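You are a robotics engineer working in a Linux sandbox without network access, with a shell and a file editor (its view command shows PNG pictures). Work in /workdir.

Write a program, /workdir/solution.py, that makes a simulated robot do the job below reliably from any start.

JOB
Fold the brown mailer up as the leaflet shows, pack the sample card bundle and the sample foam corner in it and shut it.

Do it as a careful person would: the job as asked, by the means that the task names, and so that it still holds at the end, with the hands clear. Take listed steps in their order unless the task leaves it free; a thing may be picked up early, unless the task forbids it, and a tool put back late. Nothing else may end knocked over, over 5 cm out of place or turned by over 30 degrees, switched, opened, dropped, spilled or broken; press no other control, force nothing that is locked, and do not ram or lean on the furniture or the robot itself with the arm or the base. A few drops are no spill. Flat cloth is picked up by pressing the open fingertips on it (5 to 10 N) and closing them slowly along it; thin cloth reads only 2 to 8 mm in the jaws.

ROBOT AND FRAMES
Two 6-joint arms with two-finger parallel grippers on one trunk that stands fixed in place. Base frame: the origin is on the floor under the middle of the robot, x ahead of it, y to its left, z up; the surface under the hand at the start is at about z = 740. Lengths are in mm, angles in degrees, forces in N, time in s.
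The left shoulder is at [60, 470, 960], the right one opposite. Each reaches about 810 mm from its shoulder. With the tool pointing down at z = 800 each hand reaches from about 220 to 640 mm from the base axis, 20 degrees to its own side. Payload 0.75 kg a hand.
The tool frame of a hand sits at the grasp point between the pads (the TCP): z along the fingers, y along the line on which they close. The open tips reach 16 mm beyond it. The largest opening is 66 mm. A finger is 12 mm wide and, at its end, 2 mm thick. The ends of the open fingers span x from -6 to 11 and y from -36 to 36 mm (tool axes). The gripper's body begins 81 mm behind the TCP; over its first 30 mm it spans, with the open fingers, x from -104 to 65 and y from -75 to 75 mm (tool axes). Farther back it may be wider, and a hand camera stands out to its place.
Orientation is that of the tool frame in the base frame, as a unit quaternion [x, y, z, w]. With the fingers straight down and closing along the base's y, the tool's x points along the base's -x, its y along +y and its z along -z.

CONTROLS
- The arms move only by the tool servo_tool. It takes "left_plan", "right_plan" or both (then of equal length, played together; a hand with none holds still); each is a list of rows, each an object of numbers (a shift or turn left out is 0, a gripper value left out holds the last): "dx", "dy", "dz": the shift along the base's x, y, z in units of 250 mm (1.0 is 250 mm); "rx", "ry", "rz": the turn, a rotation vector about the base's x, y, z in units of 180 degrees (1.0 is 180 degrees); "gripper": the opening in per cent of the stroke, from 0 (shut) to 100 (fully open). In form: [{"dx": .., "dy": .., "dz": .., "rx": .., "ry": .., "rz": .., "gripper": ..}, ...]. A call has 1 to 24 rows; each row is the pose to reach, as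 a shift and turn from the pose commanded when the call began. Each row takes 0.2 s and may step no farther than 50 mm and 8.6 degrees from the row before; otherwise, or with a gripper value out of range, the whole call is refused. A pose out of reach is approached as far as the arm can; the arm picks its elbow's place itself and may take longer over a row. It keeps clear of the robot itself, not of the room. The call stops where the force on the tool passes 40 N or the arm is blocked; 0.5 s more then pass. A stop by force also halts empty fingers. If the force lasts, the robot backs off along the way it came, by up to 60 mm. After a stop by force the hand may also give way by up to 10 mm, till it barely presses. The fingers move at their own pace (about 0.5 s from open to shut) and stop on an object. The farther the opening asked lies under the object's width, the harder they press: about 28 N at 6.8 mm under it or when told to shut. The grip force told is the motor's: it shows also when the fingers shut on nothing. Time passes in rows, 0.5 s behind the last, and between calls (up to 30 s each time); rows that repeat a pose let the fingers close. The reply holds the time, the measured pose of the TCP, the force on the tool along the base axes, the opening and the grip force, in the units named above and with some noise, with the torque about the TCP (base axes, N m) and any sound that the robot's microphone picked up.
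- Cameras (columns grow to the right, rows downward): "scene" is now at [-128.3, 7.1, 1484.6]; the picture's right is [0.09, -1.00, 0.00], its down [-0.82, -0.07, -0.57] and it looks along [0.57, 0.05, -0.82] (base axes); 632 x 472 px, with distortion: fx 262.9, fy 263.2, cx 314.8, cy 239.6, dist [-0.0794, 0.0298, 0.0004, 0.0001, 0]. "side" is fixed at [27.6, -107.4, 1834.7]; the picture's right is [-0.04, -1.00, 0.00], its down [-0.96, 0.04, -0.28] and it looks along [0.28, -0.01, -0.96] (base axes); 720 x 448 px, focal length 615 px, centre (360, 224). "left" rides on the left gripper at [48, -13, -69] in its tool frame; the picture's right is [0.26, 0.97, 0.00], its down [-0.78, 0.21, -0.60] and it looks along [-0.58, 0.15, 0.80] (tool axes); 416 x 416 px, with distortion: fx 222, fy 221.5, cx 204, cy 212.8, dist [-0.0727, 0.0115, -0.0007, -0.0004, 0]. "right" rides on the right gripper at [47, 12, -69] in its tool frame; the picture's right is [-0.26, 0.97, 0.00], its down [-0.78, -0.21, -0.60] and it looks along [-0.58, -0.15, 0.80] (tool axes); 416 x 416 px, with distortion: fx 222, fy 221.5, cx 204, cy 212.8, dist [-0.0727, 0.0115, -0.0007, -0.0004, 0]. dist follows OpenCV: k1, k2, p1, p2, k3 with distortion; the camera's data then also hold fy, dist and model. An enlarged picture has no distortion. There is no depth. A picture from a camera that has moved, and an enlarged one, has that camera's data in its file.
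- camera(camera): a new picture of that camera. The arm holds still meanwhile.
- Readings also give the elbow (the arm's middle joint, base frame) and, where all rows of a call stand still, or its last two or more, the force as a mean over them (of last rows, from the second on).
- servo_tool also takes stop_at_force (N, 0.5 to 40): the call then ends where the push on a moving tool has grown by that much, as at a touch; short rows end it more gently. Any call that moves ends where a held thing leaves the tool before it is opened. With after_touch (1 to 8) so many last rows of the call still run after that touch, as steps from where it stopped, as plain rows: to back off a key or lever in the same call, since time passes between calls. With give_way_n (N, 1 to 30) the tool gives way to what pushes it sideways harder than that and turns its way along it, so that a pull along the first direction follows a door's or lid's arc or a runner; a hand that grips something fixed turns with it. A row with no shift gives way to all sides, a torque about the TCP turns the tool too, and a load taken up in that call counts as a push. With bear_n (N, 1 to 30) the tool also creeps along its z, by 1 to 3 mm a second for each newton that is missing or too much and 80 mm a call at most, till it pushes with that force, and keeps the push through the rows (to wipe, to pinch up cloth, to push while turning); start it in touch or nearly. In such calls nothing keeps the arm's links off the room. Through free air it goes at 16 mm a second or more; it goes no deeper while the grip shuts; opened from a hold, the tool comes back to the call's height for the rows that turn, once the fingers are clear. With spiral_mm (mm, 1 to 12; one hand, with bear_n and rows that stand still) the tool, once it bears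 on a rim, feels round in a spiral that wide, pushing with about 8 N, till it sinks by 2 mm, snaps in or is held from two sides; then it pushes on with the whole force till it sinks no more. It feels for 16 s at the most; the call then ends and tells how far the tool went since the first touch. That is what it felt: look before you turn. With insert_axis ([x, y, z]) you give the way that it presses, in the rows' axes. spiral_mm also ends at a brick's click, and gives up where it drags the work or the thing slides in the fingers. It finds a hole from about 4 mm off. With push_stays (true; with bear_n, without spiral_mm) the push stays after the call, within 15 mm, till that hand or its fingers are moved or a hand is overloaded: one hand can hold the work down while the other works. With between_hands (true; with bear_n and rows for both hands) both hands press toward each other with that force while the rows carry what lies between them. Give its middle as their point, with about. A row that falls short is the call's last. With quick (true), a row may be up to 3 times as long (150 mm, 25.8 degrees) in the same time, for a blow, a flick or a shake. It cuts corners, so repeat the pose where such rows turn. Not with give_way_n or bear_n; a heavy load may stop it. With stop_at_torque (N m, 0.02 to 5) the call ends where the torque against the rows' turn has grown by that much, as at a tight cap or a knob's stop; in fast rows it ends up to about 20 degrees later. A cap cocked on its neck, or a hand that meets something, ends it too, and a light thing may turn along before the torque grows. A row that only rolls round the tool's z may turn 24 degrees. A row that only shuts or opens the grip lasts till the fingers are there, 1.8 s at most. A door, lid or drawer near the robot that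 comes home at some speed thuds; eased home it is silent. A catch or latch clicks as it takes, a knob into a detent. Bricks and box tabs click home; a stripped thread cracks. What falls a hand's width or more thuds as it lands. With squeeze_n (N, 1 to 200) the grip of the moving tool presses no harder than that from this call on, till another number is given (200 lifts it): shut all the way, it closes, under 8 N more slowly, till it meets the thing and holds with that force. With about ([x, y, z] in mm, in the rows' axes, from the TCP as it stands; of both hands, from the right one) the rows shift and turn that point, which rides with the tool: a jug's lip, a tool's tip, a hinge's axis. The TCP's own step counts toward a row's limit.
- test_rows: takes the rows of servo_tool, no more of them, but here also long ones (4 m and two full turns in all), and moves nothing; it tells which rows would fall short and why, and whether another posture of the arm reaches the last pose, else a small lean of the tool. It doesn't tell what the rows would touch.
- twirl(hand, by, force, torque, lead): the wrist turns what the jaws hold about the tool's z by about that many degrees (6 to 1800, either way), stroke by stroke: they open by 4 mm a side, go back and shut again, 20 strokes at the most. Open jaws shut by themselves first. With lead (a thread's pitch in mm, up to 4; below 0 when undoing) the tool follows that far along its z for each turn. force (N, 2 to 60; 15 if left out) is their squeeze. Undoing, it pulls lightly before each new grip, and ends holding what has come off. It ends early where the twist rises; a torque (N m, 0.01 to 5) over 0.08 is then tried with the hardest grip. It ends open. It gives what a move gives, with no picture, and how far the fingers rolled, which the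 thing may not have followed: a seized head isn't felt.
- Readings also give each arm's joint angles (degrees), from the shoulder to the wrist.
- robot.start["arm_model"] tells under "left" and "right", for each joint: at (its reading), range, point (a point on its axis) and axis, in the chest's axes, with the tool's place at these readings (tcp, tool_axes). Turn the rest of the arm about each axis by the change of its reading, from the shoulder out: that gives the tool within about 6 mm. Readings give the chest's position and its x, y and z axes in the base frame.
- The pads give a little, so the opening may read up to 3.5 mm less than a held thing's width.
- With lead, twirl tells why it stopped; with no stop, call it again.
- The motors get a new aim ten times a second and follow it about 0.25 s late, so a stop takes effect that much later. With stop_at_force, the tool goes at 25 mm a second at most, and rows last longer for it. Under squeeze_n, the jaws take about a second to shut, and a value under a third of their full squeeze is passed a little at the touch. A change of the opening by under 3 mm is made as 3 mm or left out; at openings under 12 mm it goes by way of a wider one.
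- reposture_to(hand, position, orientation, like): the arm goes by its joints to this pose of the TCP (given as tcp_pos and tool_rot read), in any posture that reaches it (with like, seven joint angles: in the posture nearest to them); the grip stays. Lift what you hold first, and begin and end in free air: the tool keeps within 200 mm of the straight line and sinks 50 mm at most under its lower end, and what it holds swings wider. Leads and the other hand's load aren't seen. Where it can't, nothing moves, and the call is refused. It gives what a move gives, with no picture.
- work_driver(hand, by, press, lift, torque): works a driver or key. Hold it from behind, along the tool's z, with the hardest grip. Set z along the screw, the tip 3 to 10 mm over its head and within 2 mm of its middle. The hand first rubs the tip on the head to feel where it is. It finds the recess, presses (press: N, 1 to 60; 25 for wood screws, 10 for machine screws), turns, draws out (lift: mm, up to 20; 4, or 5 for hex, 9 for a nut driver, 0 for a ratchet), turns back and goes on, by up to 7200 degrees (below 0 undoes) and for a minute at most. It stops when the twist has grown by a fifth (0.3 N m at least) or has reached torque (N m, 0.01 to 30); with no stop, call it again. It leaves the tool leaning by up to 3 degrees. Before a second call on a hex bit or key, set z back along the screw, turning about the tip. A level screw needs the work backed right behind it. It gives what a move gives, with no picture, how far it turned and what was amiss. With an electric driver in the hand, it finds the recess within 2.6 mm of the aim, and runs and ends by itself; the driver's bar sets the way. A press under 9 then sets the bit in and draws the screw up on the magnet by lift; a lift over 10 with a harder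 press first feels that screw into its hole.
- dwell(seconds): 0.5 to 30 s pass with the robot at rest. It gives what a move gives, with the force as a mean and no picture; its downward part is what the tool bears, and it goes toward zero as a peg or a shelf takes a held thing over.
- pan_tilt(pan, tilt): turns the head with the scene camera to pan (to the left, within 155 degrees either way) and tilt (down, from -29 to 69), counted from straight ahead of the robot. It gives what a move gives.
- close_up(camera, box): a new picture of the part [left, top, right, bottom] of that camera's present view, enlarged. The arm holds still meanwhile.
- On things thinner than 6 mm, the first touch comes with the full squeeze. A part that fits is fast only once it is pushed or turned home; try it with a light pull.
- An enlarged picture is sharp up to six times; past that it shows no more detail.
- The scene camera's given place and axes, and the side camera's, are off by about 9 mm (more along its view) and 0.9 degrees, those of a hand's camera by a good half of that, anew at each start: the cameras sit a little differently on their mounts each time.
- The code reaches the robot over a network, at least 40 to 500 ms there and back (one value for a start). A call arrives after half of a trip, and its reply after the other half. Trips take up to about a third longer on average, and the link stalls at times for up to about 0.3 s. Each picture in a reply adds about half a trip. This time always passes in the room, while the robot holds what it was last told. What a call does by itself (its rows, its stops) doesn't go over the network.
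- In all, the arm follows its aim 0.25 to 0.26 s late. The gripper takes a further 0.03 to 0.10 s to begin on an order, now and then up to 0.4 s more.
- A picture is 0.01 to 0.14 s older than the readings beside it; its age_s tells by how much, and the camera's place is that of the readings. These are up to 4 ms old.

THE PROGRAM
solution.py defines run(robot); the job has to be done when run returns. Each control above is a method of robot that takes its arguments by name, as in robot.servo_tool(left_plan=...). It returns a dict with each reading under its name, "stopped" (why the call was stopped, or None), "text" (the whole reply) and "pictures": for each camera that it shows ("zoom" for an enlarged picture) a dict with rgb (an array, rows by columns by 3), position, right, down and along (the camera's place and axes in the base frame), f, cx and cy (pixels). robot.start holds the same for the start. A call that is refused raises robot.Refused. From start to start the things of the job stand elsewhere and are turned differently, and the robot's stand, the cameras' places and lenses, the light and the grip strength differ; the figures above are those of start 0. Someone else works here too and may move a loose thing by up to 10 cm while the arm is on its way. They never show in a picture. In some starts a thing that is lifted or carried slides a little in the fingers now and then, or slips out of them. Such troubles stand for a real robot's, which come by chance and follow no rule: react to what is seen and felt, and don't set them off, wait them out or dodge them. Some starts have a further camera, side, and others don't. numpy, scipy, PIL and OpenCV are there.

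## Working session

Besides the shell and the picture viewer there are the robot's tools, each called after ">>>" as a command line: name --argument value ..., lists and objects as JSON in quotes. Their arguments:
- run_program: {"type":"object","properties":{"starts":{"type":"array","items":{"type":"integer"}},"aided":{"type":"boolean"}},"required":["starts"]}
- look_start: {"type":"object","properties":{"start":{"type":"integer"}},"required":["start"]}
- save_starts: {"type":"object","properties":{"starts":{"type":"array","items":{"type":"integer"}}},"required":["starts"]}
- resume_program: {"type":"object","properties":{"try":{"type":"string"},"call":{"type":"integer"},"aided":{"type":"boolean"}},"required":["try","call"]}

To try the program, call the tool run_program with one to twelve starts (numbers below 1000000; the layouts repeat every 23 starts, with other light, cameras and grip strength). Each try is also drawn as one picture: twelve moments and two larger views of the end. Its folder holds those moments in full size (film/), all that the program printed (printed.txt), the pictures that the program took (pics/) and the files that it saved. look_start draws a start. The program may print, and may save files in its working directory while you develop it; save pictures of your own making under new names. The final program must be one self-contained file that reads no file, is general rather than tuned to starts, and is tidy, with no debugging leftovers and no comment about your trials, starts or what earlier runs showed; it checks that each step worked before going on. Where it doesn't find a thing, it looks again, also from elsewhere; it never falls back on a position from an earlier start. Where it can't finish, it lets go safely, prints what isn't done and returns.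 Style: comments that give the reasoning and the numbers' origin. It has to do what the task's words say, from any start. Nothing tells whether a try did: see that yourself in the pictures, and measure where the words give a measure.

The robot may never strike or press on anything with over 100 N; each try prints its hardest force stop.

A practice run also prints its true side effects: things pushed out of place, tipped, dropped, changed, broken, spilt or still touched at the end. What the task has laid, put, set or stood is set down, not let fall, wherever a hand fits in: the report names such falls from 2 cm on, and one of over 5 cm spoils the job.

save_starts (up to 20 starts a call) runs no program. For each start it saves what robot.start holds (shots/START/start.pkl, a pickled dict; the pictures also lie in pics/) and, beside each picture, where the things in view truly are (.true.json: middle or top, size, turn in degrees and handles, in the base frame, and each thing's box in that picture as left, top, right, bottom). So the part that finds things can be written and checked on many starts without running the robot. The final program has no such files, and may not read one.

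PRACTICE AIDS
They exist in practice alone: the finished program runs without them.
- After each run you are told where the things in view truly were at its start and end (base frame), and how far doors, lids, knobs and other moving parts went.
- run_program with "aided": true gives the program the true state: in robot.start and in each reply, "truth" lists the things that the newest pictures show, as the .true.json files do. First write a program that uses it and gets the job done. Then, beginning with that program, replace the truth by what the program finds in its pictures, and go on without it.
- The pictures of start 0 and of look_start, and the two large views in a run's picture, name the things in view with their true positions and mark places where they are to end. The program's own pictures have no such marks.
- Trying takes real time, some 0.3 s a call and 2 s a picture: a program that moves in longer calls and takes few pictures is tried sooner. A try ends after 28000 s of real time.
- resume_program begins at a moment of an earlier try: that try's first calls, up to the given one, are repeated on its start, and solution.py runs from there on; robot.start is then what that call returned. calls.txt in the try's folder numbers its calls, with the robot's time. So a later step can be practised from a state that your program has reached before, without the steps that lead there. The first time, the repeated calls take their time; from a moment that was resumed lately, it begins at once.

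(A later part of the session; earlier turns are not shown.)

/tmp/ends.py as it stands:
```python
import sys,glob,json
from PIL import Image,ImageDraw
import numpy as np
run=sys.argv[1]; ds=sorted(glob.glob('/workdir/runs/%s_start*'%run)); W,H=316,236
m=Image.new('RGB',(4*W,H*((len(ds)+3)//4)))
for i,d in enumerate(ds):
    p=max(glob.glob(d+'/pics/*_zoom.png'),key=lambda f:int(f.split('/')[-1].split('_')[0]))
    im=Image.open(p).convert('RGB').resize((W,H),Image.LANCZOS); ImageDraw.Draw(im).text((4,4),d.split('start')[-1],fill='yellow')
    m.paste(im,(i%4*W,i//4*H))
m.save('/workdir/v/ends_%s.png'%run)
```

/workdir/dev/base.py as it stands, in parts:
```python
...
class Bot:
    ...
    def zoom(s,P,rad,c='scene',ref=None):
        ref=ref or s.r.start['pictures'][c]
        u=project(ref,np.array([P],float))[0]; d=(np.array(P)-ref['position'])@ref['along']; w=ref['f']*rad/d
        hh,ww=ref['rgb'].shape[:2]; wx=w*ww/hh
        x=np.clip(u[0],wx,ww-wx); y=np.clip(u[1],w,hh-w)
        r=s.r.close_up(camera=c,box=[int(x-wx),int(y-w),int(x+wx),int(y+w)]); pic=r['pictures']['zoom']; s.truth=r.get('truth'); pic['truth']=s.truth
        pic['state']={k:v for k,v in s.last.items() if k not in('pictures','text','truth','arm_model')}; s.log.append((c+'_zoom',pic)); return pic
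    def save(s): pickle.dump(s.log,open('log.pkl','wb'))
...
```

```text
truly, parts that move: brown mailer tuck flap turns from 90 (shut) to 0 (open) degrees: -0 at the start, -0 to 126 on the way, 88.3 at the end; brown mailer right lid wing turns from 90 (shut) to 0 (open) degrees: 0 at the start, -4 to 172 on the way, 93.7 at the end; brown mailer lid turns from 90 (shut) to 0 (open) degrees: -0 at the start, -18.1 to 91.4 on the way, 91.3 at the end; brown mailer left lid wing turns from 90 (shut) to 0 (open) degrees: 0 at the start, -14.2 to 172 on the way, 103.3 at the end; brown mailer back wall turns from 90 (shut) to 0 (open) degrees: -0 at the start, -2.1 to 128.2 on the way, 91.1 at the end; brown mailer right back ear turns from 90 (shut) to 0 (open) degrees: 0 at the start, -1.1 to 156.8 on the way, 89.5 at the end; brown mailer left back ear turns from 90 (shut) to 0 (open) degrees: 0 at the start, -2.4 to 155.5 on the way, 89.5 at the end; brown mailer left front ear turns from 90 (shut) to 0 (open) degrees: -0 at the start, -45.6 to 169 on the way, 89.5 at the end
The mailer is folded, packed and shut.

start 861: the program ran to its end; ended at 1534 s after 719 calls; force stops 1, the hardest at 40 N; side effects: none; picture: runs/158_start861/film.png
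truly, at the start (base frame, mm): brown mailer middle [312.0, -55.0, 741.0], turned -58.0 degrees; sample card bundle middle [401.0, 231.0, 748.0], turned -147.0 degrees; brown mailer inside top [316.0, -53.0, 743.0], turned -58.0 degrees; sample foam corner middle [317.0, -408.0, 748.0], turned -80.0 degrees; brown mailer right wall top middle [396.0, -191.0, 741.0], turned to 0.0 degrees (shut 90.0, open 0.0); brown mailer right outer wall middle [378.0, -161.0, 741.0], turned to -0.0 degrees (shut 90.0, open 0.0); brown mailer right inner wall middle [414.0, -220.0, 741.0], turned to 0.0 degrees (shut 90.0, open 0.0); brown mailer right front ear middle [299.0, -198.0, 741.0], turned to -0.0 degrees (shut 90.0, open 0.0); brown mailer left outer wall middle [247.0, 51.0, 741.0], turned to -0.0 degrees (shut 90.0, open 0.0); brown mailer left back ear middle [326.0, 88.0, 741.0], turned to 0.0 degrees (shut 90.0, open 0.0); brown mailer left wall top middle [229.0, 81.0, 741.0], turned to 0.0 degrees (shut 90.0, open 0.0); brown mailer right back ear middle [447.0, -107.0, 741.0], turned to 0.0 degrees (shut 90.0, open 0.0); brown mailer left inner wall middle [211.0, 110.0, 741.0], turned to 0.0 degrees (shut 90.0, open 0.0); brown mailer left front ear middle [178.0, -3.0, 741.0], turned to -0.0 degrees (shut 90.0, open 0.0); brown mailer front wall middle [238.0, -101.0, 741.0], turned to 0.0 degrees (shut 90.0, open 0.0); brown mailer back wall middle [388.0, -9.0, 741.0], turned to -0.0 degrees (shut 90.0, open 0.0)
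truly, at the end (base frame, mm): brown mailer middle [345.0, 9.0, 741.0], turned -90.0 degrees; sample card bundle middle [346.0, 45.0, 751.0], turned -91.0 degrees; brown mailer inside top [349.0, 9.0, 743.0], turned -90.0 degrees; mailer leaflet middle [605.0, -372.0, 873.0], turned -91.0 degrees; brown mailer left wall top middle [345.0, 100.0, 804.0], turned to 94.1 degrees (shut 90.0, open 0.0); brown mailer left outer wall middle [345.0, 103.0, 773.0], turned to 89.6 degrees (shut 90.0, open 0.0); brown mailer right wall top middle [344.0, -81.0, 804.0], turned to 94.2 degrees (shut 90.0, open 0.0); brown mailer left front ear middle [313.0, 100.0, 772.0], turned to 89.5 degrees (shut 90.0, open 0.0); brown mailer left inner wall middle [345.0, 96.0, 773.0], turned to 85.2 degrees (shut 90.0, open 0.0); brown mailer left back ear middle [376.0, 99.0, 771.0], turned to 89.5 degrees (shut 90.0, open 0.0); brown mailer left lid wing middle [346.0, 86.0, 780.0], turned to 103.3 degrees (shut 90.0, open 0.0); brown mailer right outer wall middle [344.0, -84.0, 773.0], turned to 89.6 degrees (shut 90.0, open 0.0); brown mailer right front ear middle [312.0, -81.0, 772.0], turned to 89.5 degrees (shut 90.0, open 0.0); brown mailer right inner wall middle [344.0, -77.0, 773.0], turned to 85.1 degrees (shut 90.0, open 0.0); brown mailer right back ear middle [375.0, -81.0, 771.0], turned to 89.5 degrees (shut 90.0, open 0.0); brown mailer right lid wing middle [345.0, -71.0, 779.0], turned to 94.9 degrees (shut 90.0, open 0.0)
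truly, parts that move: brown mailer right wall top turns from 90 (shut) to 0 (open) degrees: 0 at the start, -0.6 to 95.1 on the way, 94.2 at the end; brown mailer right outer wall turns from 90 (shut) to 0 (open) degrees: -0 at the start, -0 to 90.6 on the way, 89.6 at the end; brown mailer right inner wall turns from 90 (shut) to 0 (open) degrees: 0 at the start, 0 to 130.6 on the way, 85.1 at the end; brown mailer right front ear turns from 90 (shut) to 0 (open) degrees: -0 at the start, -48.6 to 165.1 on the way, 89.5 at the end; brown mailer left outer wall turns from 90 (shut) to 0 (open) degrees: -0 at the start, -0.1 to 90.5 on the way, 89.6 at the end; brown mailer left back ear turns from 90 (shut) to 0 (open) degrees: 0 at the start, -2.2 to 156.5 on the way, 89.5 at the end; brown mailer left wall top turns from 90 (shut) to 0 (open) degrees: 0 at the start, -0.7 to 95 on the way, 94.1 at the end; brown mailer right back ear turns from 90 (shut) to 0 (open) degrees: 0 at the start, -3.2 to 156.4 on the way, 89.5 at the end
The mailer is folded, packed and shut.
```

```bash
cd /workdir; cmp solution.py /tmp/solution_158.py && echo same; python3 /tmp/ends.py 158; python3 - <<'EOF'
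from PIL import Image, ImageDraw
import glob
fs=sorted(glob.glob('/workdir/runs/158_start861/pics/*zoom.png'))[-20:]
W=Image.new('RGB',(5*300,4*225))
for k,f in enumerate(fs):
    im=Image.open(f).convert('RGB'); im.thumbnail((300,225)); ImageDraw.Draw(im).text((3,3),f[-12:-9],fill='yellow'); W.paste(im,(k%5*300,k//5*225))
W.save('/workdir/v/s861.png')
EOF
```

```text
same
```

View /workdir/v/s861.png

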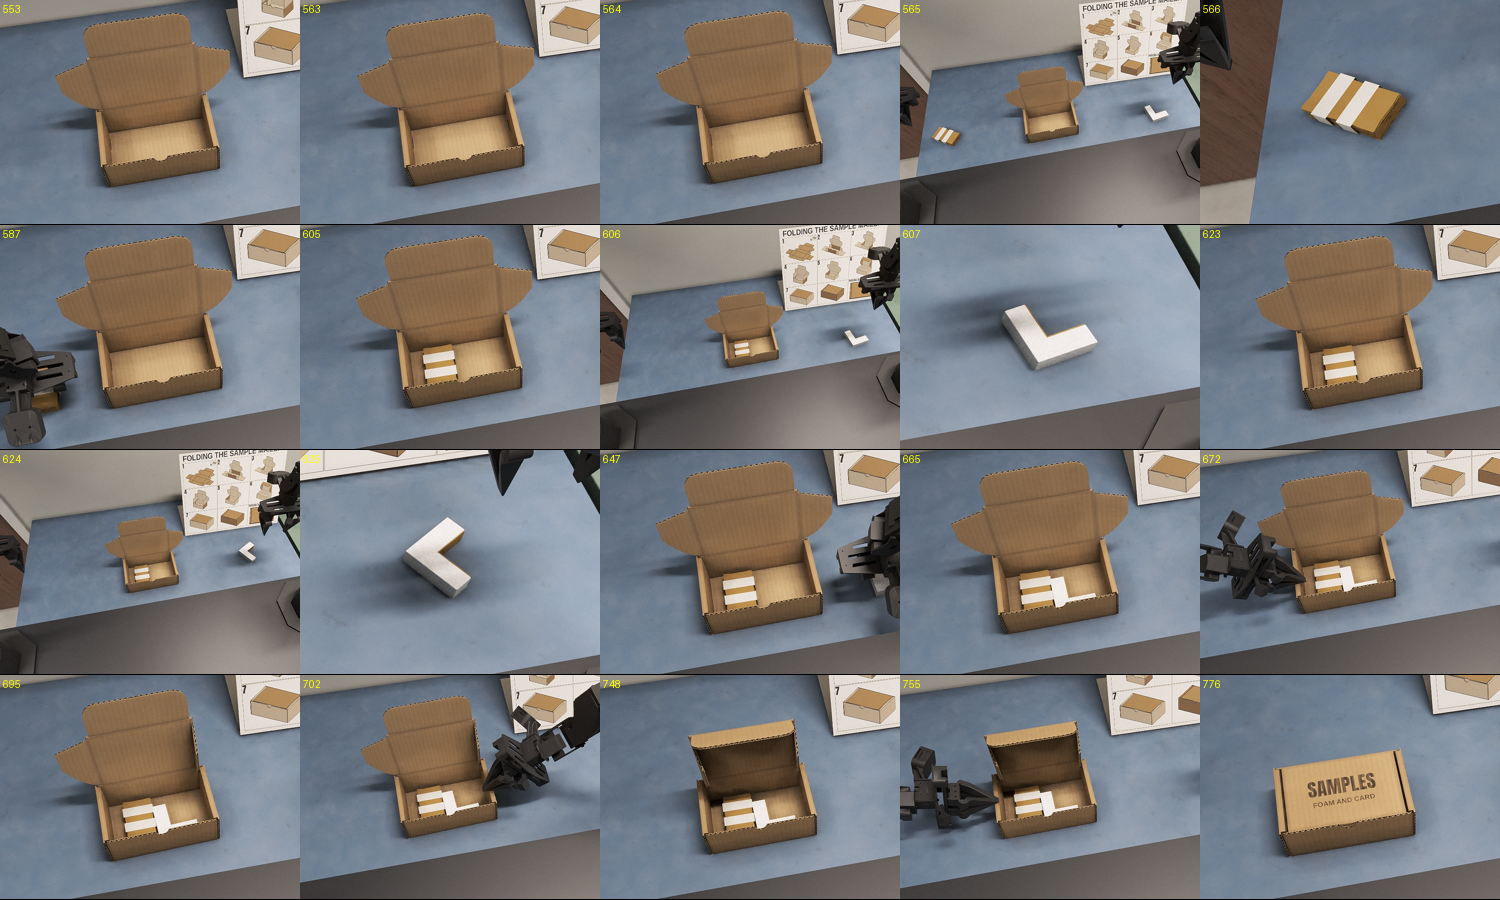

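View /workdir/v/ends_158.png

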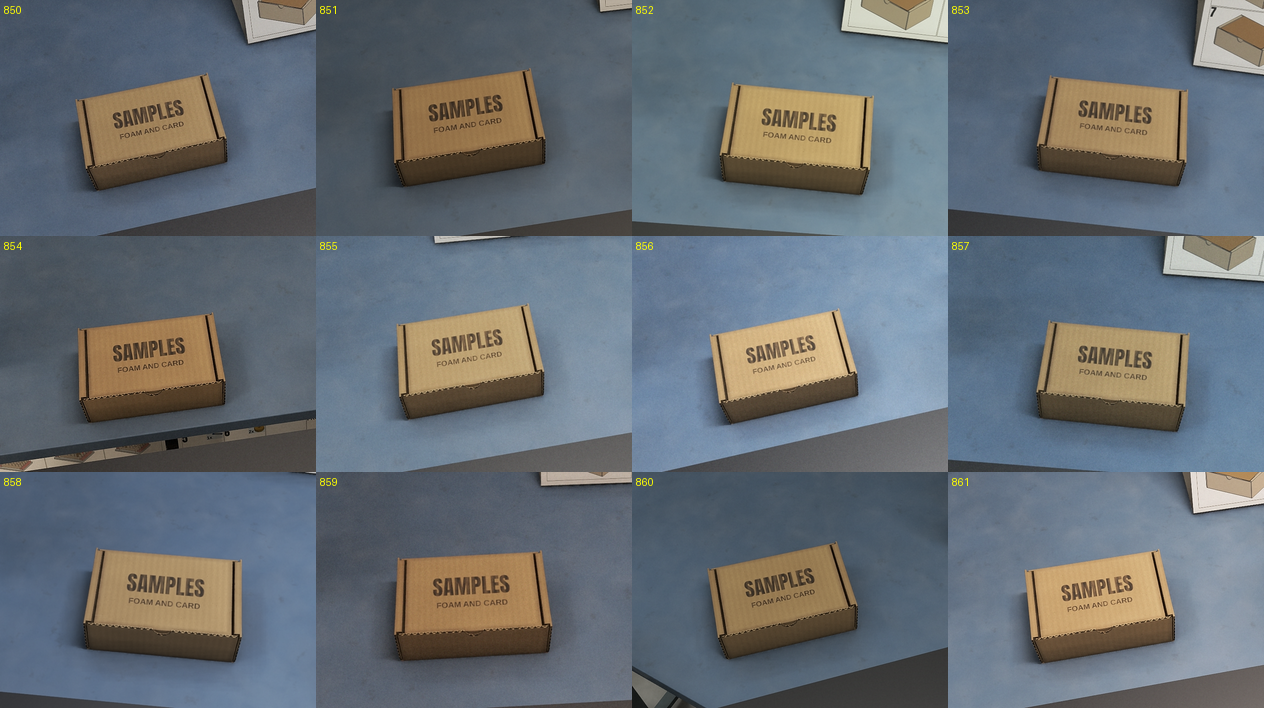

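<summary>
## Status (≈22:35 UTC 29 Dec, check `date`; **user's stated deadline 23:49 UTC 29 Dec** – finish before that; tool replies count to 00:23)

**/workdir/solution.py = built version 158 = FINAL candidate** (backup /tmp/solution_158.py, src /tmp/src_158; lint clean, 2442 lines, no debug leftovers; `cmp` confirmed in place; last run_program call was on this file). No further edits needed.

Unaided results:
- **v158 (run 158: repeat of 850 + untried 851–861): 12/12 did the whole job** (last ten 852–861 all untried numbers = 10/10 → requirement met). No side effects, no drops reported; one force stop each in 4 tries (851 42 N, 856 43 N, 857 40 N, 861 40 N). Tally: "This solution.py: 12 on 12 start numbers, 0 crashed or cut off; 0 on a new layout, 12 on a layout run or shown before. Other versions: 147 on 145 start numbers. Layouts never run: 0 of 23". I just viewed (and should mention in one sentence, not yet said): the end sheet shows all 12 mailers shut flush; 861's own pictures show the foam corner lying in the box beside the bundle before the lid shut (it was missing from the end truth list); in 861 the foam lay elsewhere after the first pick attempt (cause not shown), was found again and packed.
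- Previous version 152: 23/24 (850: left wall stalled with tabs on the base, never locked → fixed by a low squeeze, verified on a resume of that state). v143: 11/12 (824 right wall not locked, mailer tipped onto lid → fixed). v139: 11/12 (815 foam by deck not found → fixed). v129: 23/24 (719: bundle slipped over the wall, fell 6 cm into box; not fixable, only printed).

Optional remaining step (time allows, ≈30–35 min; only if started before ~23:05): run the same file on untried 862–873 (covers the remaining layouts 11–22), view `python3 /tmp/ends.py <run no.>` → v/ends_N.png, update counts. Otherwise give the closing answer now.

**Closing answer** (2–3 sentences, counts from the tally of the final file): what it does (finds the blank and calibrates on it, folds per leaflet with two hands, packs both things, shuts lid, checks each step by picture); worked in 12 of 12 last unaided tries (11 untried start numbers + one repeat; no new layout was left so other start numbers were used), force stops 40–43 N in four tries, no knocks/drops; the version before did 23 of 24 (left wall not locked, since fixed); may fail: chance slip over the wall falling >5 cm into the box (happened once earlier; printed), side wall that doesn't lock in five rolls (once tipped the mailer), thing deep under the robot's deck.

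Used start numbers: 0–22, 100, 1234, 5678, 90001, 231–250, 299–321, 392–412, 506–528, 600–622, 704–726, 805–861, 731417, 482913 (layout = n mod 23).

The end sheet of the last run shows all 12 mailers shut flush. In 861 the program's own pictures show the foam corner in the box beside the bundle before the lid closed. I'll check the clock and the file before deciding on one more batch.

```bash
cd /workdir; cmp solution.py /tmp/solution_158.py && echo same; wc -l solution.py; ls -d */ | tail -20
```

```text
same
2442 solution.py
dev/
pics/
runs/
shots/
src/
start0/
v/
```

```bash
cd /workdir; ls -ltd --time-style=full-iso runs/* | head -5; r=$(ls -td runs/* | head -1); ls -lt --time-style=full-iso $r | head -30
```

```text
drwxr-xr-x 4 agent agent 4096 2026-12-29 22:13:39.378129575 +0000 runs/158_start860
drwxr-xr-x 4 agent agent 4096 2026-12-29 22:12:58.250131422 +0000 runs/158_start861
drwxr-xr-x 4 agent agent 4096 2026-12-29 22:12:23.298132992 +0000 runs/158_start856
drwxr-xr-x 4 agent agent 4096 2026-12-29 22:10:49.886137187 +0000 runs/158_start854
drwxr-xr-x 4 agent agent 4096 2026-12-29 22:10:44.206137442 +0000 runs/158_start857
total 1272
drwxr-xr-x 2 agent agent    4096 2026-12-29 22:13:39.286129580 +0000 film
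-rw-r--r-- 1 agent agent      39 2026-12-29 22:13:12.378130788 +0000 printed.txt
drwxr-xr-x 2 agent agent   12288 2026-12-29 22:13:09.438797891 +0000 pics
-rw-r--r-- 1 agent agent  131579 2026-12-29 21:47:06.598201105 +0000 solution.py
-rw-r--r-- 1 agent agent   17355 1970-01-01 00:00:00.000000000 +0000 calls.txt
-rw-r--r-- 1 agent agent 1124661 1970-01-01 00:00:00.000000000 +0000 film.png
```

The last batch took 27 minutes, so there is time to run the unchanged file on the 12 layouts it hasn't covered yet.

>>> run_program --starts '[862,863,864,865,866,867,868,869,870,871,872,873]'

```text
start 862: the program ran to its end; ended at 1597 s after 737 calls; force stops 0; side effects: none; picture: runs/159_start862/film.png
truly, at the start (base frame, mm): brown mailer middle [231.0, -14.0, 741.0], turned -101.0 degrees; sample card bundle middle [314.0, 298.0, 748.0], turned 176.0 degrees; brown mailer inside top [235.0, -14.0, 743.0], turned -101.0 degrees; sample foam corner middle [380.0, -276.0, 748.0], turned 168.0 degrees; brown mailer left back ear middle [338.0, 82.0, 741.0], turned to 0.0 degrees (shut 90.0, open 0.0); brown mailer left wall top middle [262.0, 143.0, 741.0], turned to 0.0 degrees (shut 90.0, open 0.0); brown mailer left inner wall middle [269.0, 177.0, 741.0], turned to 0.0 degrees (shut 90.0, open 0.0); brown mailer left outer wall middle [255.0, 109.0, 741.0], turned to -0.0 degrees (shut 90.0, open 0.0); brown mailer left lid wing middle [423.0, 56.0, 741.0], turned to 0.0 degrees (shut 90.0, open 0.0); brown mailer left front ear middle [168.0, 116.0, 741.0], turned to -0.0 degrees (shut 90.0, open 0.0); brown mailer back wall middle [318.0, -31.0, 741.0], turned to -0.0 degrees (shut 90.0, open 0.0); brown mailer lid middle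 [402.0, -47.0, 741.0], turned to -0.0 degrees (shut 90.0, open 0.0); brown mailer right back ear middle [294.0, -143.0, 741.0], turned to 0.0 degrees (shut 90.0, open 0.0); brown mailer right lid wing middle [382.0, -151.0, 741.0], turned to 0.0 degrees (shut 90.0, open 0.0); brown mailer front wall middle [145.0, 3.0, 741.0], turned to 0.0 degrees (shut 90.0, open 0.0); brown mailer right outer wall middle [207.0, -136.0, 741.0], turned to -0.0 degrees (shut 90.0, open 0.0)
truly, at the end (base frame, mm): brown mailer middle [348.0, 5.0, 741.0], turned -90.0 degrees; sample card bundle middle [349.0, 45.0, 751.0], turned -92.0 degrees; brown mailer inside top [352.0, 5.0, 743.0], turned -90.0 degrees; sample foam corner middle [337.0, -15.0, 751.0], turned -92.0 degrees; mailer leaflet middle [595.0, -373.0, 873.0], turned -96.0 degrees; brown mailer left wall top middle [349.0, 95.0, 804.0], turned to 94.0 degrees (shut 90.0, open 0.0); brown mailer right wall top middle [347.0, -85.0, 804.0], turned to 94.1 degrees (shut 90.0, open 0.0); brown mailer left outer wall middle [349.0, 99.0, 773.0], turned to 89.6 degrees (shut 90.0, open 0.0); brown mailer left front ear middle [317.0, 95.0, 772.0], turned to 89.5 degrees (shut 90.0, open 0.0); brown mailer right outer wall middle [347.0, -89.0, 773.0], turned to 89.6 degrees (shut 90.0, open 0.0); brown mailer left inner wall middle [349.0, 91.0, 773.0], turned to 85.3 degrees (shut 90.0, open 0.0); brown mailer left back ear middle [379.0, 95.0, 771.0], turned to 89.5 degrees (shut 90.0, open 0.0); brown mailer right inner wall middle [347.0, -81.0, 773.0], turned to 85.2 degrees (shut 90.0, open 0.0); brown mailer left lid wing middle [349.0, 82.0, 780.0], turned to 103.3 degrees (shut 90.0, open 0.0); brown mailer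 right back ear middle [378.0, -85.0, 771.0], turned to 89.5 degrees (shut 90.0, open 0.0); brown mailer right lid wing middle [348.0, -75.0, 779.0], turned to 95.5 degrees (shut 90.0, open 0.0)
truly, parts that move: brown mailer left back ear turns from 90 (shut) to 0 (open) degrees: 0 at the start, -2.1 to 155.7 on the way, 89.5 at the end; brown mailer left wall top turns from 90 (shut) to 0 (open) degrees: 0 at the start, -0.4 to 95 on the way, 94 at the end; brown mailer left inner wall turns from 90 (shut) to 0 (open) degrees: 0 at the start, 0 to 132 on the way, 85.3 at the end; brown mailer left outer wall turns from 90 (shut) to 0 (open) degrees: -0 at the start, -0 to 90.5 on the way, 89.6 at the end; brown mailer left lid wing turns from 90 (shut) to 0 (open) degrees: 0 at the start, -14.1 to 172 on the way, 103.3 at the end; brown mailer left front ear turns from 90 (shut) to 0 (open) degrees: -0 at the start, -61.8 to 167.4 on the way, 89.5 at the end; brown mailer back wall turns from 90 (shut) to 0 (open) degrees: -0 at the start, -0.1 to 119.8 on the way, 90 at the end; brown mailer lid turns from 90 (shut) to 0 (open) degrees: -0 at the start, -11.2 to 91.3 on the way, 91.3 at the end
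The mailer is folded, packed and shut.

start 863: the program ran to its end; ended at 1349 s after 688 calls; force stops 0; side effects: none; picture: runs/159_start863/film.png
truly, at the start (base frame, mm): brown mailer middle [387.0, 130.0, 741.0], turned -88.0 degrees; sample card bundle middle [391.0, 453.0, 748.0], turned 55.0 degrees; brown mailer inside top [391.0, 130.0, 743.0], turned -88.0 degrees; sample foam corner middle [531.0, -172.0, 748.0], turned 33.0 degrees; brown mailer right wall top middle [391.0, -30.0, 741.0], turned to 0.0 degrees (shut 90.0, open 0.0); brown mailer right inner wall middle [392.0, -64.0, 741.0], turned to 0.0 degrees (shut 90.0, open 0.0); brown mailer right outer wall middle [391.0, 5.0, 741.0], turned to -0.0 degrees (shut 90.0, open 0.0); brown mailer right front ear middle [304.0, 13.0, 741.0], turned to -0.0 degrees (shut 90.0, open 0.0); brown mailer right back ear middle [477.0, 18.0, 741.0], turned to 0.0 degrees (shut 90.0, open 0.0); brown mailer left wall top middle [383.0, 290.0, 741.0], turned to 0.0 degrees (shut 90.0, open 0.0); brown mailer left inner wall middle [382.0, 324.0, 741.0], turned to 0.0 degrees (shut 90.0, open 0.0); brown mailer left outer wall middle [384.0, 255.0, 741.0], turned to -0.0 degrees (shut 90.0, open 0.0); brown mailer left front ear middle [298.0, 243.0, 741.0], turned to -0.0 degrees (shut 90.0, open 0.0); brown mailer front wall middle [300.0, 128.0, 741.0], turned to 0.0 degrees (shut 90.0, open 0.0); brown mailer left back ear middle [471.0, 247.0, 741.0], turned to 0.0 degrees (shut 90.0, open 0.0); brown mailer back wall middle [475.0, 132.0, 741.0], turned to -0.0 degrees (shut 90.0, open 0.0)
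truly, at the end (base frame, mm): brown mailer middle [344.0, 6.0, 741.0], turned -89.0 degrees; sample card bundle middle [343.0, 42.0, 751.0], turned -90.0 degrees; brown mailer inside top [348.0, 7.0, 743.0], turned -89.0 degrees; sample foam corner middle [340.0, -19.0, 751.0], turned -90.0 degrees; brown mailer left wall top middle [343.0, 97.0, 804.0], turned to 94.0 degrees (shut 90.0, open 0.0); brown mailer right wall top middle [345.0, -84.0, 804.0], turned to 93.8 degrees (shut 90.0, open 0.0); brown mailer left outer wall middle [343.0, 100.0, 773.0], turned to 89.6 degrees (shut 90.0, open 0.0); brown mailer left front ear middle [311.0, 96.0, 772.0], turned to 89.5 degrees (shut 90.0, open 0.0); brown mailer left inner wall middle [343.0, 93.0, 773.0], turned to 85.4 degrees (shut 90.0, open 0.0); brown mailer right outer wall middle [345.0, -87.0, 773.0], turned to 89.6 degrees (shut 90.0, open 0.0); brown mailer right front ear middle [314.0, -84.0, 772.0], turned to 89.5 degrees (shut 90.0, open 0.0); brown mailer left back ear middle [374.0, 97.0, 771.0], turned to 89.5 degrees (shut 90.0, open 0.0); brown mailer left lid wing middle [344.0, 83.0, 780.0], turned to 103.3 degrees (shut 90.0, open 0.0); brown mailer right inner wall middle [345.0, -80.0, 773.0], turned to 85.5 degrees (shut 90.0, open 0.0); brown mailer right lid wing middle [346.0, -74.0, 779.0], turned to 93.8 degrees (shut 90.0, open 0.0); brown mailer right back ear middle [376.0, -83.0, 771.0], turned to 89.5 degrees (shut 90.0, open 0.0)
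truly, parts that move: brown mailer right wall top turns from 90 (shut) to 0 (open) degrees: 0 at the start, -0.4 to 95 on the way, 93.8 at the end; brown mailer right inner wall turns from 90 (shut) to 0 (open) degrees: 0 at the start, -0.4 to 129.3 on the way, 85.5 at the end; brown mailer right outer wall turns from 90 (shut) to 0 (open) degrees: -0 at the start, -0.3 to 90.6 on the way, 89.6 at the end; brown mailer right front ear turns from 90 (shut) to 0 (open) degrees: -0 at the start, -45.5 to 167.6 on the way, 89.5 at the end; brown mailer right back ear turns from 90 (shut) to 0 (open) degrees: 0 at the start, -4.6 to 158.2 on the way, 89.5 at the end; brown mailer left wall top turns from 90 (shut) to 0 (open) degrees: 0 at the start, -0.6 to 95 on the way, 94 at the end; brown mailer left inner wall turns from 90 (shut) to 0 (open) degrees: 0 at the start, 0 to 136 on the way, 85.4 at the end; brown mailer left outer wall turns from 90 (shut) to 0 (open) degrees: -0 at the start, -0 to 90.5 on the way, 89.6 at the end
The mailer is folded, packed and shut.

start 864: the program ran to its end; ended at 1561 s after 729 calls; force stops 0; side effects: none; picture: runs/159_start864/film.png
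truly, at the start (base frame, mm): brown mailer middle [253.0, -77.0, 741.0], turned -82.0 degrees; sample card bundle middle [281.0, 251.0, 748.0], turned 71.0 degrees; brown mailer inside top [257.0, -77.0, 743.0], turned -82.0 degrees; sample foam corner middle [360.0, -388.0, 748.0], turned -158.0 degrees; brown mailer left back ear middle [324.0, 48.0, 741.0], turned to 0.0 degrees (shut 90.0, open 0.0); brown mailer left lid wing middle [412.0, 51.0, 741.0], turned to 0.0 degrees (shut 90.0, open 0.0); mailer leaflet middle [592.0, -402.0, 873.0], turned -89.0 degrees; brown mailer back wall middle [340.0, -65.0, 741.0], turned to -0.0 degrees (shut 90.0, open 0.0); brown mailer left outer wall middle [236.0, 47.0, 741.0], turned to -0.0 degrees (shut 90.0, open 0.0); brown mailer lid middle [426.0, -54.0, 741.0], turned to -0.0 degrees (shut 90.0, open 0.0); brown mailer left wall top middle [232.0, 81.0, 741.0], turned to 0.0 degrees (shut 90.0, open 0.0); brown mailer left inner wall middle [227.0, 115.0, 741.0], turned to 0.0 degrees (shut 90.0, open 0.0); brown mailer tuck flap middle [508.0, -43.0, 741.0], turned to -0.0 degrees (shut 90.0, open 0.0); brown mailer left front ear middle [152.0, 25.0, 741.0], turned to -0.0 degrees (shut 90.0, open 0.0); brown mailer right lid wing middle [441.0, -158.0, 741.0], turned to 0.0 degrees (shut 90.0, open 0.0); brown mailer right back ear middle [354.0, -179.0, 741.0], turned to 0.0 degrees (shut 90.0, open 0.0)
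truly, at the end (base frame, mm): brown mailer middle [352.0, 4.0, 741.0], turned -92.0 degrees; sample card bundle middle [356.0, 41.0, 751.0], turned -93.0 degrees; brown mailer inside top [356.0, 4.0, 743.0], turned -92.0 degrees; sample foam corner middle [346.0, -19.0, 751.0], turned -93.0 degrees; mailer leaflet middle [592.0, -402.0, 873.0], turned -89.0 degrees; brown mailer left wall top middle [354.0, 94.0, 804.0], turned to 93.9 degrees (shut 90.0, open 0.0); brown mailer right wall top middle [349.0, -86.0, 804.0], turned to 94.2 degrees (shut 90.0, open 0.0); brown mailer left front ear middle [323.0, 95.0, 772.0], turned to 89.5 degrees (shut 90.0, open 0.0); brown mailer left outer wall middle [355.0, 97.0, 773.0], turned to 89.6 degrees (shut 90.0, open 0.0); brown mailer left inner wall middle [354.0, 90.0, 773.0], turned to 85.4 degrees (shut 90.0, open 0.0); brown mailer right outer wall middle [349.0, -90.0, 773.0], turned to 89.6 degrees (shut 90.0, open 0.0); brown mailer left back ear middle [385.0, 93.0, 771.0], turned to 89.5 degrees (shut 90.0, open 0.0); brown mailer right front ear middle [317.0, -85.0, 772.0], turned to 89.5 degrees (shut 90.0, open 0.0); brown mailer left lid wing middle [355.0, 81.0, 780.0], turned to 103.3 degrees (shut 90.0, open 0.0); brown mailer right inner wall middle [349.0, -82.0, 773.0], turned to 85.1 degrees (shut 90.0, open 0.0); brown mailer right back ear middle [380.0, -87.0, 771.0], turned to 89.5 degrees (shut 90.0, open 0.0)
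truly, parts that move: brown mailer left back ear turns from 90 (shut) to 0 (open) degrees: 0 at the start, -2.9 to 157.5 on the way, 89.5 at the end; brown mailer left lid wing turns from 90 (shut) to 0 (open) degrees: 0 at the start, -14.6 to 172 on the way, 103.3 at the end; brown mailer back wall turns from 90 (shut) to 0 (open) degrees: -0 at the start, -0.1 to 122 on the way, 89.8 at the end; brown mailer left outer wall turns from 90 (shut) to 0 (open) degrees: -0 at the start, -0 to 90.5 on the way, 89.6 at the end; brown mailer lid turns from 90 (shut) to 0 (open) degrees: -0 at the start, -13.5 to 91.4 on the way, 91.3 at the end; brown mailer left wall top turns from 90 (shut) to 0 (open) degrees: 0 at the start, -1 to 95 on the way, 93.9 at the end; brown mailer left inner wall turns from 90 (shut) to 0 (open) degrees: 0 at the start, 0 to 132.8 on the way, 85.4 at the end; brown mailer tuck flap turns from 90 (shut) to 0 (open) degrees: -0 at the start, -0 to 123.9 on the way, 88.2 at the end
The mailer is folded, packed and shut.

start 865: the program ran to its end; ended at 1687 s after 782 calls; force stops 0; side effects: none; picture: runs/159_start865/film.png
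truly, at the start (base frame, mm): brown mailer middle [353.0, -128.0, 741.0], turned -121.0 degrees; sample card bundle middle [412.0, 150.0, 748.0], turned -54.0 degrees; brown mailer inside top [356.0, -130.0, 743.0], turned -121.0 degrees; sample foam corner middle [412.0, -426.0, 748.0], turned 9.0 degrees; brown mailer left front ear middle [337.0, 15.0, 741.0], turned to -0.0 degrees (shut 90.0, open 0.0); brown mailer left outer wall middle [417.0, -20.0, 741.0], turned to -0.0 degrees (shut 90.0, open 0.0); brown mailer left wall top middle [435.0, 9.0, 741.0], turned to 0.0 degrees (shut 90.0, open 0.0); brown mailer left inner wall middle [452.0, 39.0, 741.0], turned to 0.0 degrees (shut 90.0, open 0.0); brown mailer front wall middle [278.0, -83.0, 741.0], turned to 0.0 degrees (shut 90.0, open 0.0); brown mailer left back ear middle [486.0, -74.0, 741.0], turned to 0.0 degrees (shut 90.0, open 0.0); brown mailer right back ear middle [368.0, -271.0, 741.0], turned to 0.0 degrees (shut 90.0, open 0.0); brown mailer back wall middle [429.0, -173.0, 741.0], turned to -0.0 degrees (shut 90.0, open 0.0); brown mailer right inner wall middle [253.0, -294.0, 741.0], turned to 0.0 degrees (shut 90.0, open 0.0); brown mailer right lid wing middle [449.0, -308.0, 741.0], turned to 0.0 degrees (shut 90.0, open 0.0); brown mailer right wall top middle [271.0, -265.0, 741.0], turned to 0.0 degrees (shut 90.0, open 0.0); brown mailer right outer wall middle [289.0, -235.0, 741.0], turned to -0.0 degrees (shut 90.0, open 0.0)
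truly, at the end (base frame, mm): brown mailer middle [353.0, 8.0, 741.0], turned -91.0 degrees; sample card bundle middle [356.0, 42.0, 751.0], turned -93.0 degrees; brown mailer inside top [357.0, 8.0, 743.0], turned -91.0 degrees; sample foam corner middle [360.0, -23.0, 751.0], turned 171.0 degrees; brown mailer left wall top middle [354.0, 98.0, 804.0], turned to 94.0 degrees (shut 90.0, open 0.0); brown mailer left outer wall middle [354.0, 101.0, 773.0], turned to 89.6 degrees (shut 90.0, open 0.0); brown mailer left front ear middle [322.0, 98.0, 772.0], turned to 89.5 degrees (shut 90.0, open 0.0); brown mailer left inner wall middle [354.0, 94.0, 773.0], turned to 85.4 degrees (shut 90.0, open 0.0); brown mailer right wall top middle [351.0, -83.0, 804.0], turned to 94.5 degrees (shut 90.0, open 0.0); brown mailer left back ear middle [385.0, 97.0, 771.0], turned to 89.5 degrees (shut 90.0, open 0.0); brown mailer left lid wing middle [355.0, 84.0, 780.0], turned to 103.3 degrees (shut 90.0, open 0.0); brown mailer right outer wall middle [351.0, -86.0, 773.0], turned to 89.6 degrees (shut 90.0, open 0.0); brown mailer right front ear middle [320.0, -82.0, 772.0], turned to 89.5 degrees (shut 90.0, open 0.0); brown mailer right inner wall middle [352.0, -79.0, 773.0], turned to 84.8 degrees (shut 90.0, open 0.0); brown mailer right back ear middle [382.0, -83.0, 771.0], turned to 89.5 degrees (shut 90.0, open 0.0); brown mailer right lid wing middle [353.0, -72.0, 779.0], turned to 94.9 degrees (shut 90.0, open 0.0)
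truly, parts that move: brown mailer left front ear turns from 90 (shut) to 0 (open) degrees: -0 at the start, -43.7 to 169.8 on the way, 89.5 at the end; brown mailer left outer wall turns from 90 (shut) to 0 (open) degrees: -0 at the start, -0 to 90.5 on the way, 89.6 at the end; brown mailer left wall top turns from 90 (shut) to 0 (open) degrees: 0 at the start, -0.7 to 95 on the way, 94 at the end; brown mailer left inner wall turns from 90 (shut) to 0 (open) degrees: 0 at the start, 0 to 132.7 on the way, 85.4 at the end; brown mailer front wall turns from 90 (shut) to 0 (open) degrees: 0 at the start, -0.3 to 152.3 on the way, 89.4 at the end; brown mailer left back ear turns from 90 (shut) to 0 (open) degrees: 0 at the start, -1.5 to 156 on the way, 89.5 at the end; brown mailer right back ear turns from 90 (shut) to 0 (open) degrees: 0 at the start, -4.6 to 158 on the way, 89.5 at the end; brown mailer back wall turns from 90 (shut) to 0 (open) degrees: -0 at the start, -0 to 121.4 on the way, 89.7 at the end
The mailer is folded, packed and shut.

start 866: the program ran to its end; ended at 1350 s after 730 calls; force stops 0; side effects: none; picture: runs/159_start866/film.png
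truly, at the start (base frame, mm): brown mailer middle [328.0, -53.0, 741.0], turned -111.0 degrees; sample card bundle middle [323.0, 226.0, 748.0], turned -2.0 degrees; brown mailer inside top [332.0, -55.0, 743.0], turned -111.0 degrees; sample foam corner middle [343.0, -340.0, 748.0], turned 90.0 degrees; brown mailer left outer wall middle [373.0, 63.0, 741.0], turned to -0.0 degrees (shut 90.0, open 0.0); brown mailer left wall top middle [386.0, 96.0, 741.0], turned to 0.0 degrees (shut 90.0, open 0.0); brown mailer left front ear middle [289.0, 85.0, 741.0], turned to -0.0 degrees (shut 90.0, open 0.0); brown mailer left inner wall middle [398.0, 128.0, 741.0], turned to 0.0 degrees (shut 90.0, open 0.0); brown mailer left back ear middle [451.0, 23.0, 741.0], turned to 0.0 degrees (shut 90.0, open 0.0); brown mailer front wall middle [246.0, -21.0, 741.0], turned to 0.0 degrees (shut 90.0, open 0.0); brown mailer back wall middle [410.0, -85.0, 741.0], turned to -0.0 degrees (shut 90.0, open 0.0); brown mailer left lid wing middle [529.0, -18.0, 741.0], turned to 0.0 degrees (shut 90.0, open 0.0); brown mailer right back ear middle [367.0, -192.0, 741.0], turned to 0.0 degrees (shut 90.0, open 0.0); brown mailer right inner wall middle [258.0, -234.0, 741.0], turned to 0.0 degrees (shut 90.0, open 0.0); brown mailer right wall top middle [270.0, -202.0, 741.0], turned to 0.0 degrees (shut 90.0, open 0.0); brown mailer right outer wall middle [283.0, -170.0, 741.0], turned to -0.0 degrees (shut 90.0, open 0.0)
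truly, at the end (base frame, mm): brown mailer middle [354.0, 6.0, 741.0], turned -91.0 degrees; sample card bundle middle [356.0, 43.0, 751.0], turned -94.0 degrees; brown mailer inside top [358.0, 6.0, 743.0], turned -91.0 degrees; sample foam corner middle [363.0, -18.0, 751.0], turned 175.0 degrees; brown mailer left wall top middle [356.0, 96.0, 804.0], turned to 93.8 degrees (shut 90.0, open 0.0); brown mailer right wall top middle [352.0, -84.0, 804.0], turned to 94.0 degrees (shut 90.0, open 0.0); brown mailer left front ear middle [324.0, 97.0, 772.0], turned to 89.5 degrees (shut 90.0, open 0.0); brown mailer left outer wall middle [356.0, 100.0, 773.0], turned to 89.6 degrees (shut 90.0, open 0.0); brown mailer right outer wall middle [352.0, -87.0, 773.0], turned to 89.6 degrees (shut 90.0, open 0.0); brown mailer right front ear middle [321.0, -83.0, 772.0], turned to 89.5 degrees (shut 90.0, open 0.0); brown mailer left inner wall middle [355.0, 93.0, 773.0], turned to 85.5 degrees (shut 90.0, open 0.0); brown mailer right inner wall middle [352.0, -80.0, 773.0], turned to 85.3 degrees (shut 90.0, open 0.0); brown mailer left back ear middle [386.0, 96.0, 771.0], turned to 89.5 degrees (shut 90.0, open 0.0); brown mailer left lid wing middle [356.0, 83.0, 780.0], turned to 103.3 degrees (shut 90.0, open 0.0); brown mailer right back ear middle [383.0, -84.0, 771.0], turned to 89.5 degrees (shut 90.0, open 0.0); brown mailer right lid wing middle [354.0, -74.0, 779.0], turned to 93.8 degrees (shut 90.0, open 0.0)
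truly, parts that move: brown mailer left outer wall turns from 90 (shut) to 0 (open) degrees: -0 at the start, -0 to 90.5 on the way, 89.6 at the end; brown mailer left wall top turns from 90 (shut) to 0 (open) degrees: 0 at the start, -0.5 to 95 on the way, 93.8 at the end; brown mailer left front ear turns from 90 (shut) to 0 (open) degrees: -0 at the start, -64.4 to 169.2 on the way, 89.5 at the end; brown mailer left inner wall turns from 90 (shut) to 0 (open) degrees: 0 at the start, 0 to 134.7 on the way, 85.5 at the end; brown mailer left back ear turns from 90 (shut) to 0 (open) degrees: 0 at the start, -2.7 to 155.6 on the way, 89.5 at the end; brown mailer front wall turns from 90 (shut) to 0 (open) degrees: 0 at the start, 0 to 158.2 on the way, 89.3 at the end; brown mailer back wall turns from 90 (shut) to 0 (open) degrees: -0 at the start, -0 to 122.1 on the way, 90.2 at the end; brown mailer left lid wing turns from 90 (shut) to 0 (open) degrees: 0 at the start, -15 to 172 on the way, 103.3 at the end
The mailer is folded, packed and shut.

start 867: the program ran to its end; ended at 1381 s after 761 calls; force stops 0; side effects: none; picture: runs/159_start867/film.png
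truly, at the start (base frame, mm): brown mailer middle [325.0, -21.0, 741.0], turned -80.0 degrees; sample card bundle middle [371.0, 244.0, 748.0], turned -78.0 degrees; brown mailer inside top [329.0, -20.0, 743.0], turned -80.0 degrees; sample foam corner middle [410.0, -340.0, 748.0], turned -62.0 degrees; brown mailer left outer wall middle [303.0, 102.0, 741.0], turned to -0.0 degrees (shut 90.0, open 0.0); brown mailer left front ear middle [219.0, 76.0, 741.0], turned to -0.0 degrees (shut 90.0, open 0.0); brown mailer left wall top middle [296.0, 136.0, 741.0], turned to 0.0 degrees (shut 90.0, open 0.0); brown mailer front wall middle [239.0, -37.0, 741.0], turned to 0.0 degrees (shut 90.0, open 0.0); brown mailer right inner wall middle [360.0, -212.0, 741.0], turned to 0.0 degrees (shut 90.0, open 0.0); brown mailer left inner wall middle [290.0, 170.0, 741.0], turned to 0.0 degrees (shut 90.0, open 0.0); brown mailer right wall top middle [354.0, -178.0, 741.0], turned to 0.0 degrees (shut 90.0, open 0.0); brown mailer left back ear middle [390.0, 108.0, 741.0], turned to 0.0 degrees (shut 90.0, open 0.0); brown mailer right outer wall middle [348.0, -144.0, 741.0], turned to -0.0 degrees (shut 90.0, open 0.0); brown mailer back wall middle [412.0, -5.0, 741.0], turned to -0.0 degrees (shut 90.0, open 0.0); brown mailer right front ear middle [261.0, -150.0, 741.0], turned to -0.0 degrees (shut 90.0, open 0.0); brown mailer right back ear middle [431.0, -118.0, 741.0], turned to 0.0 degrees (shut 90.0, open 0.0)
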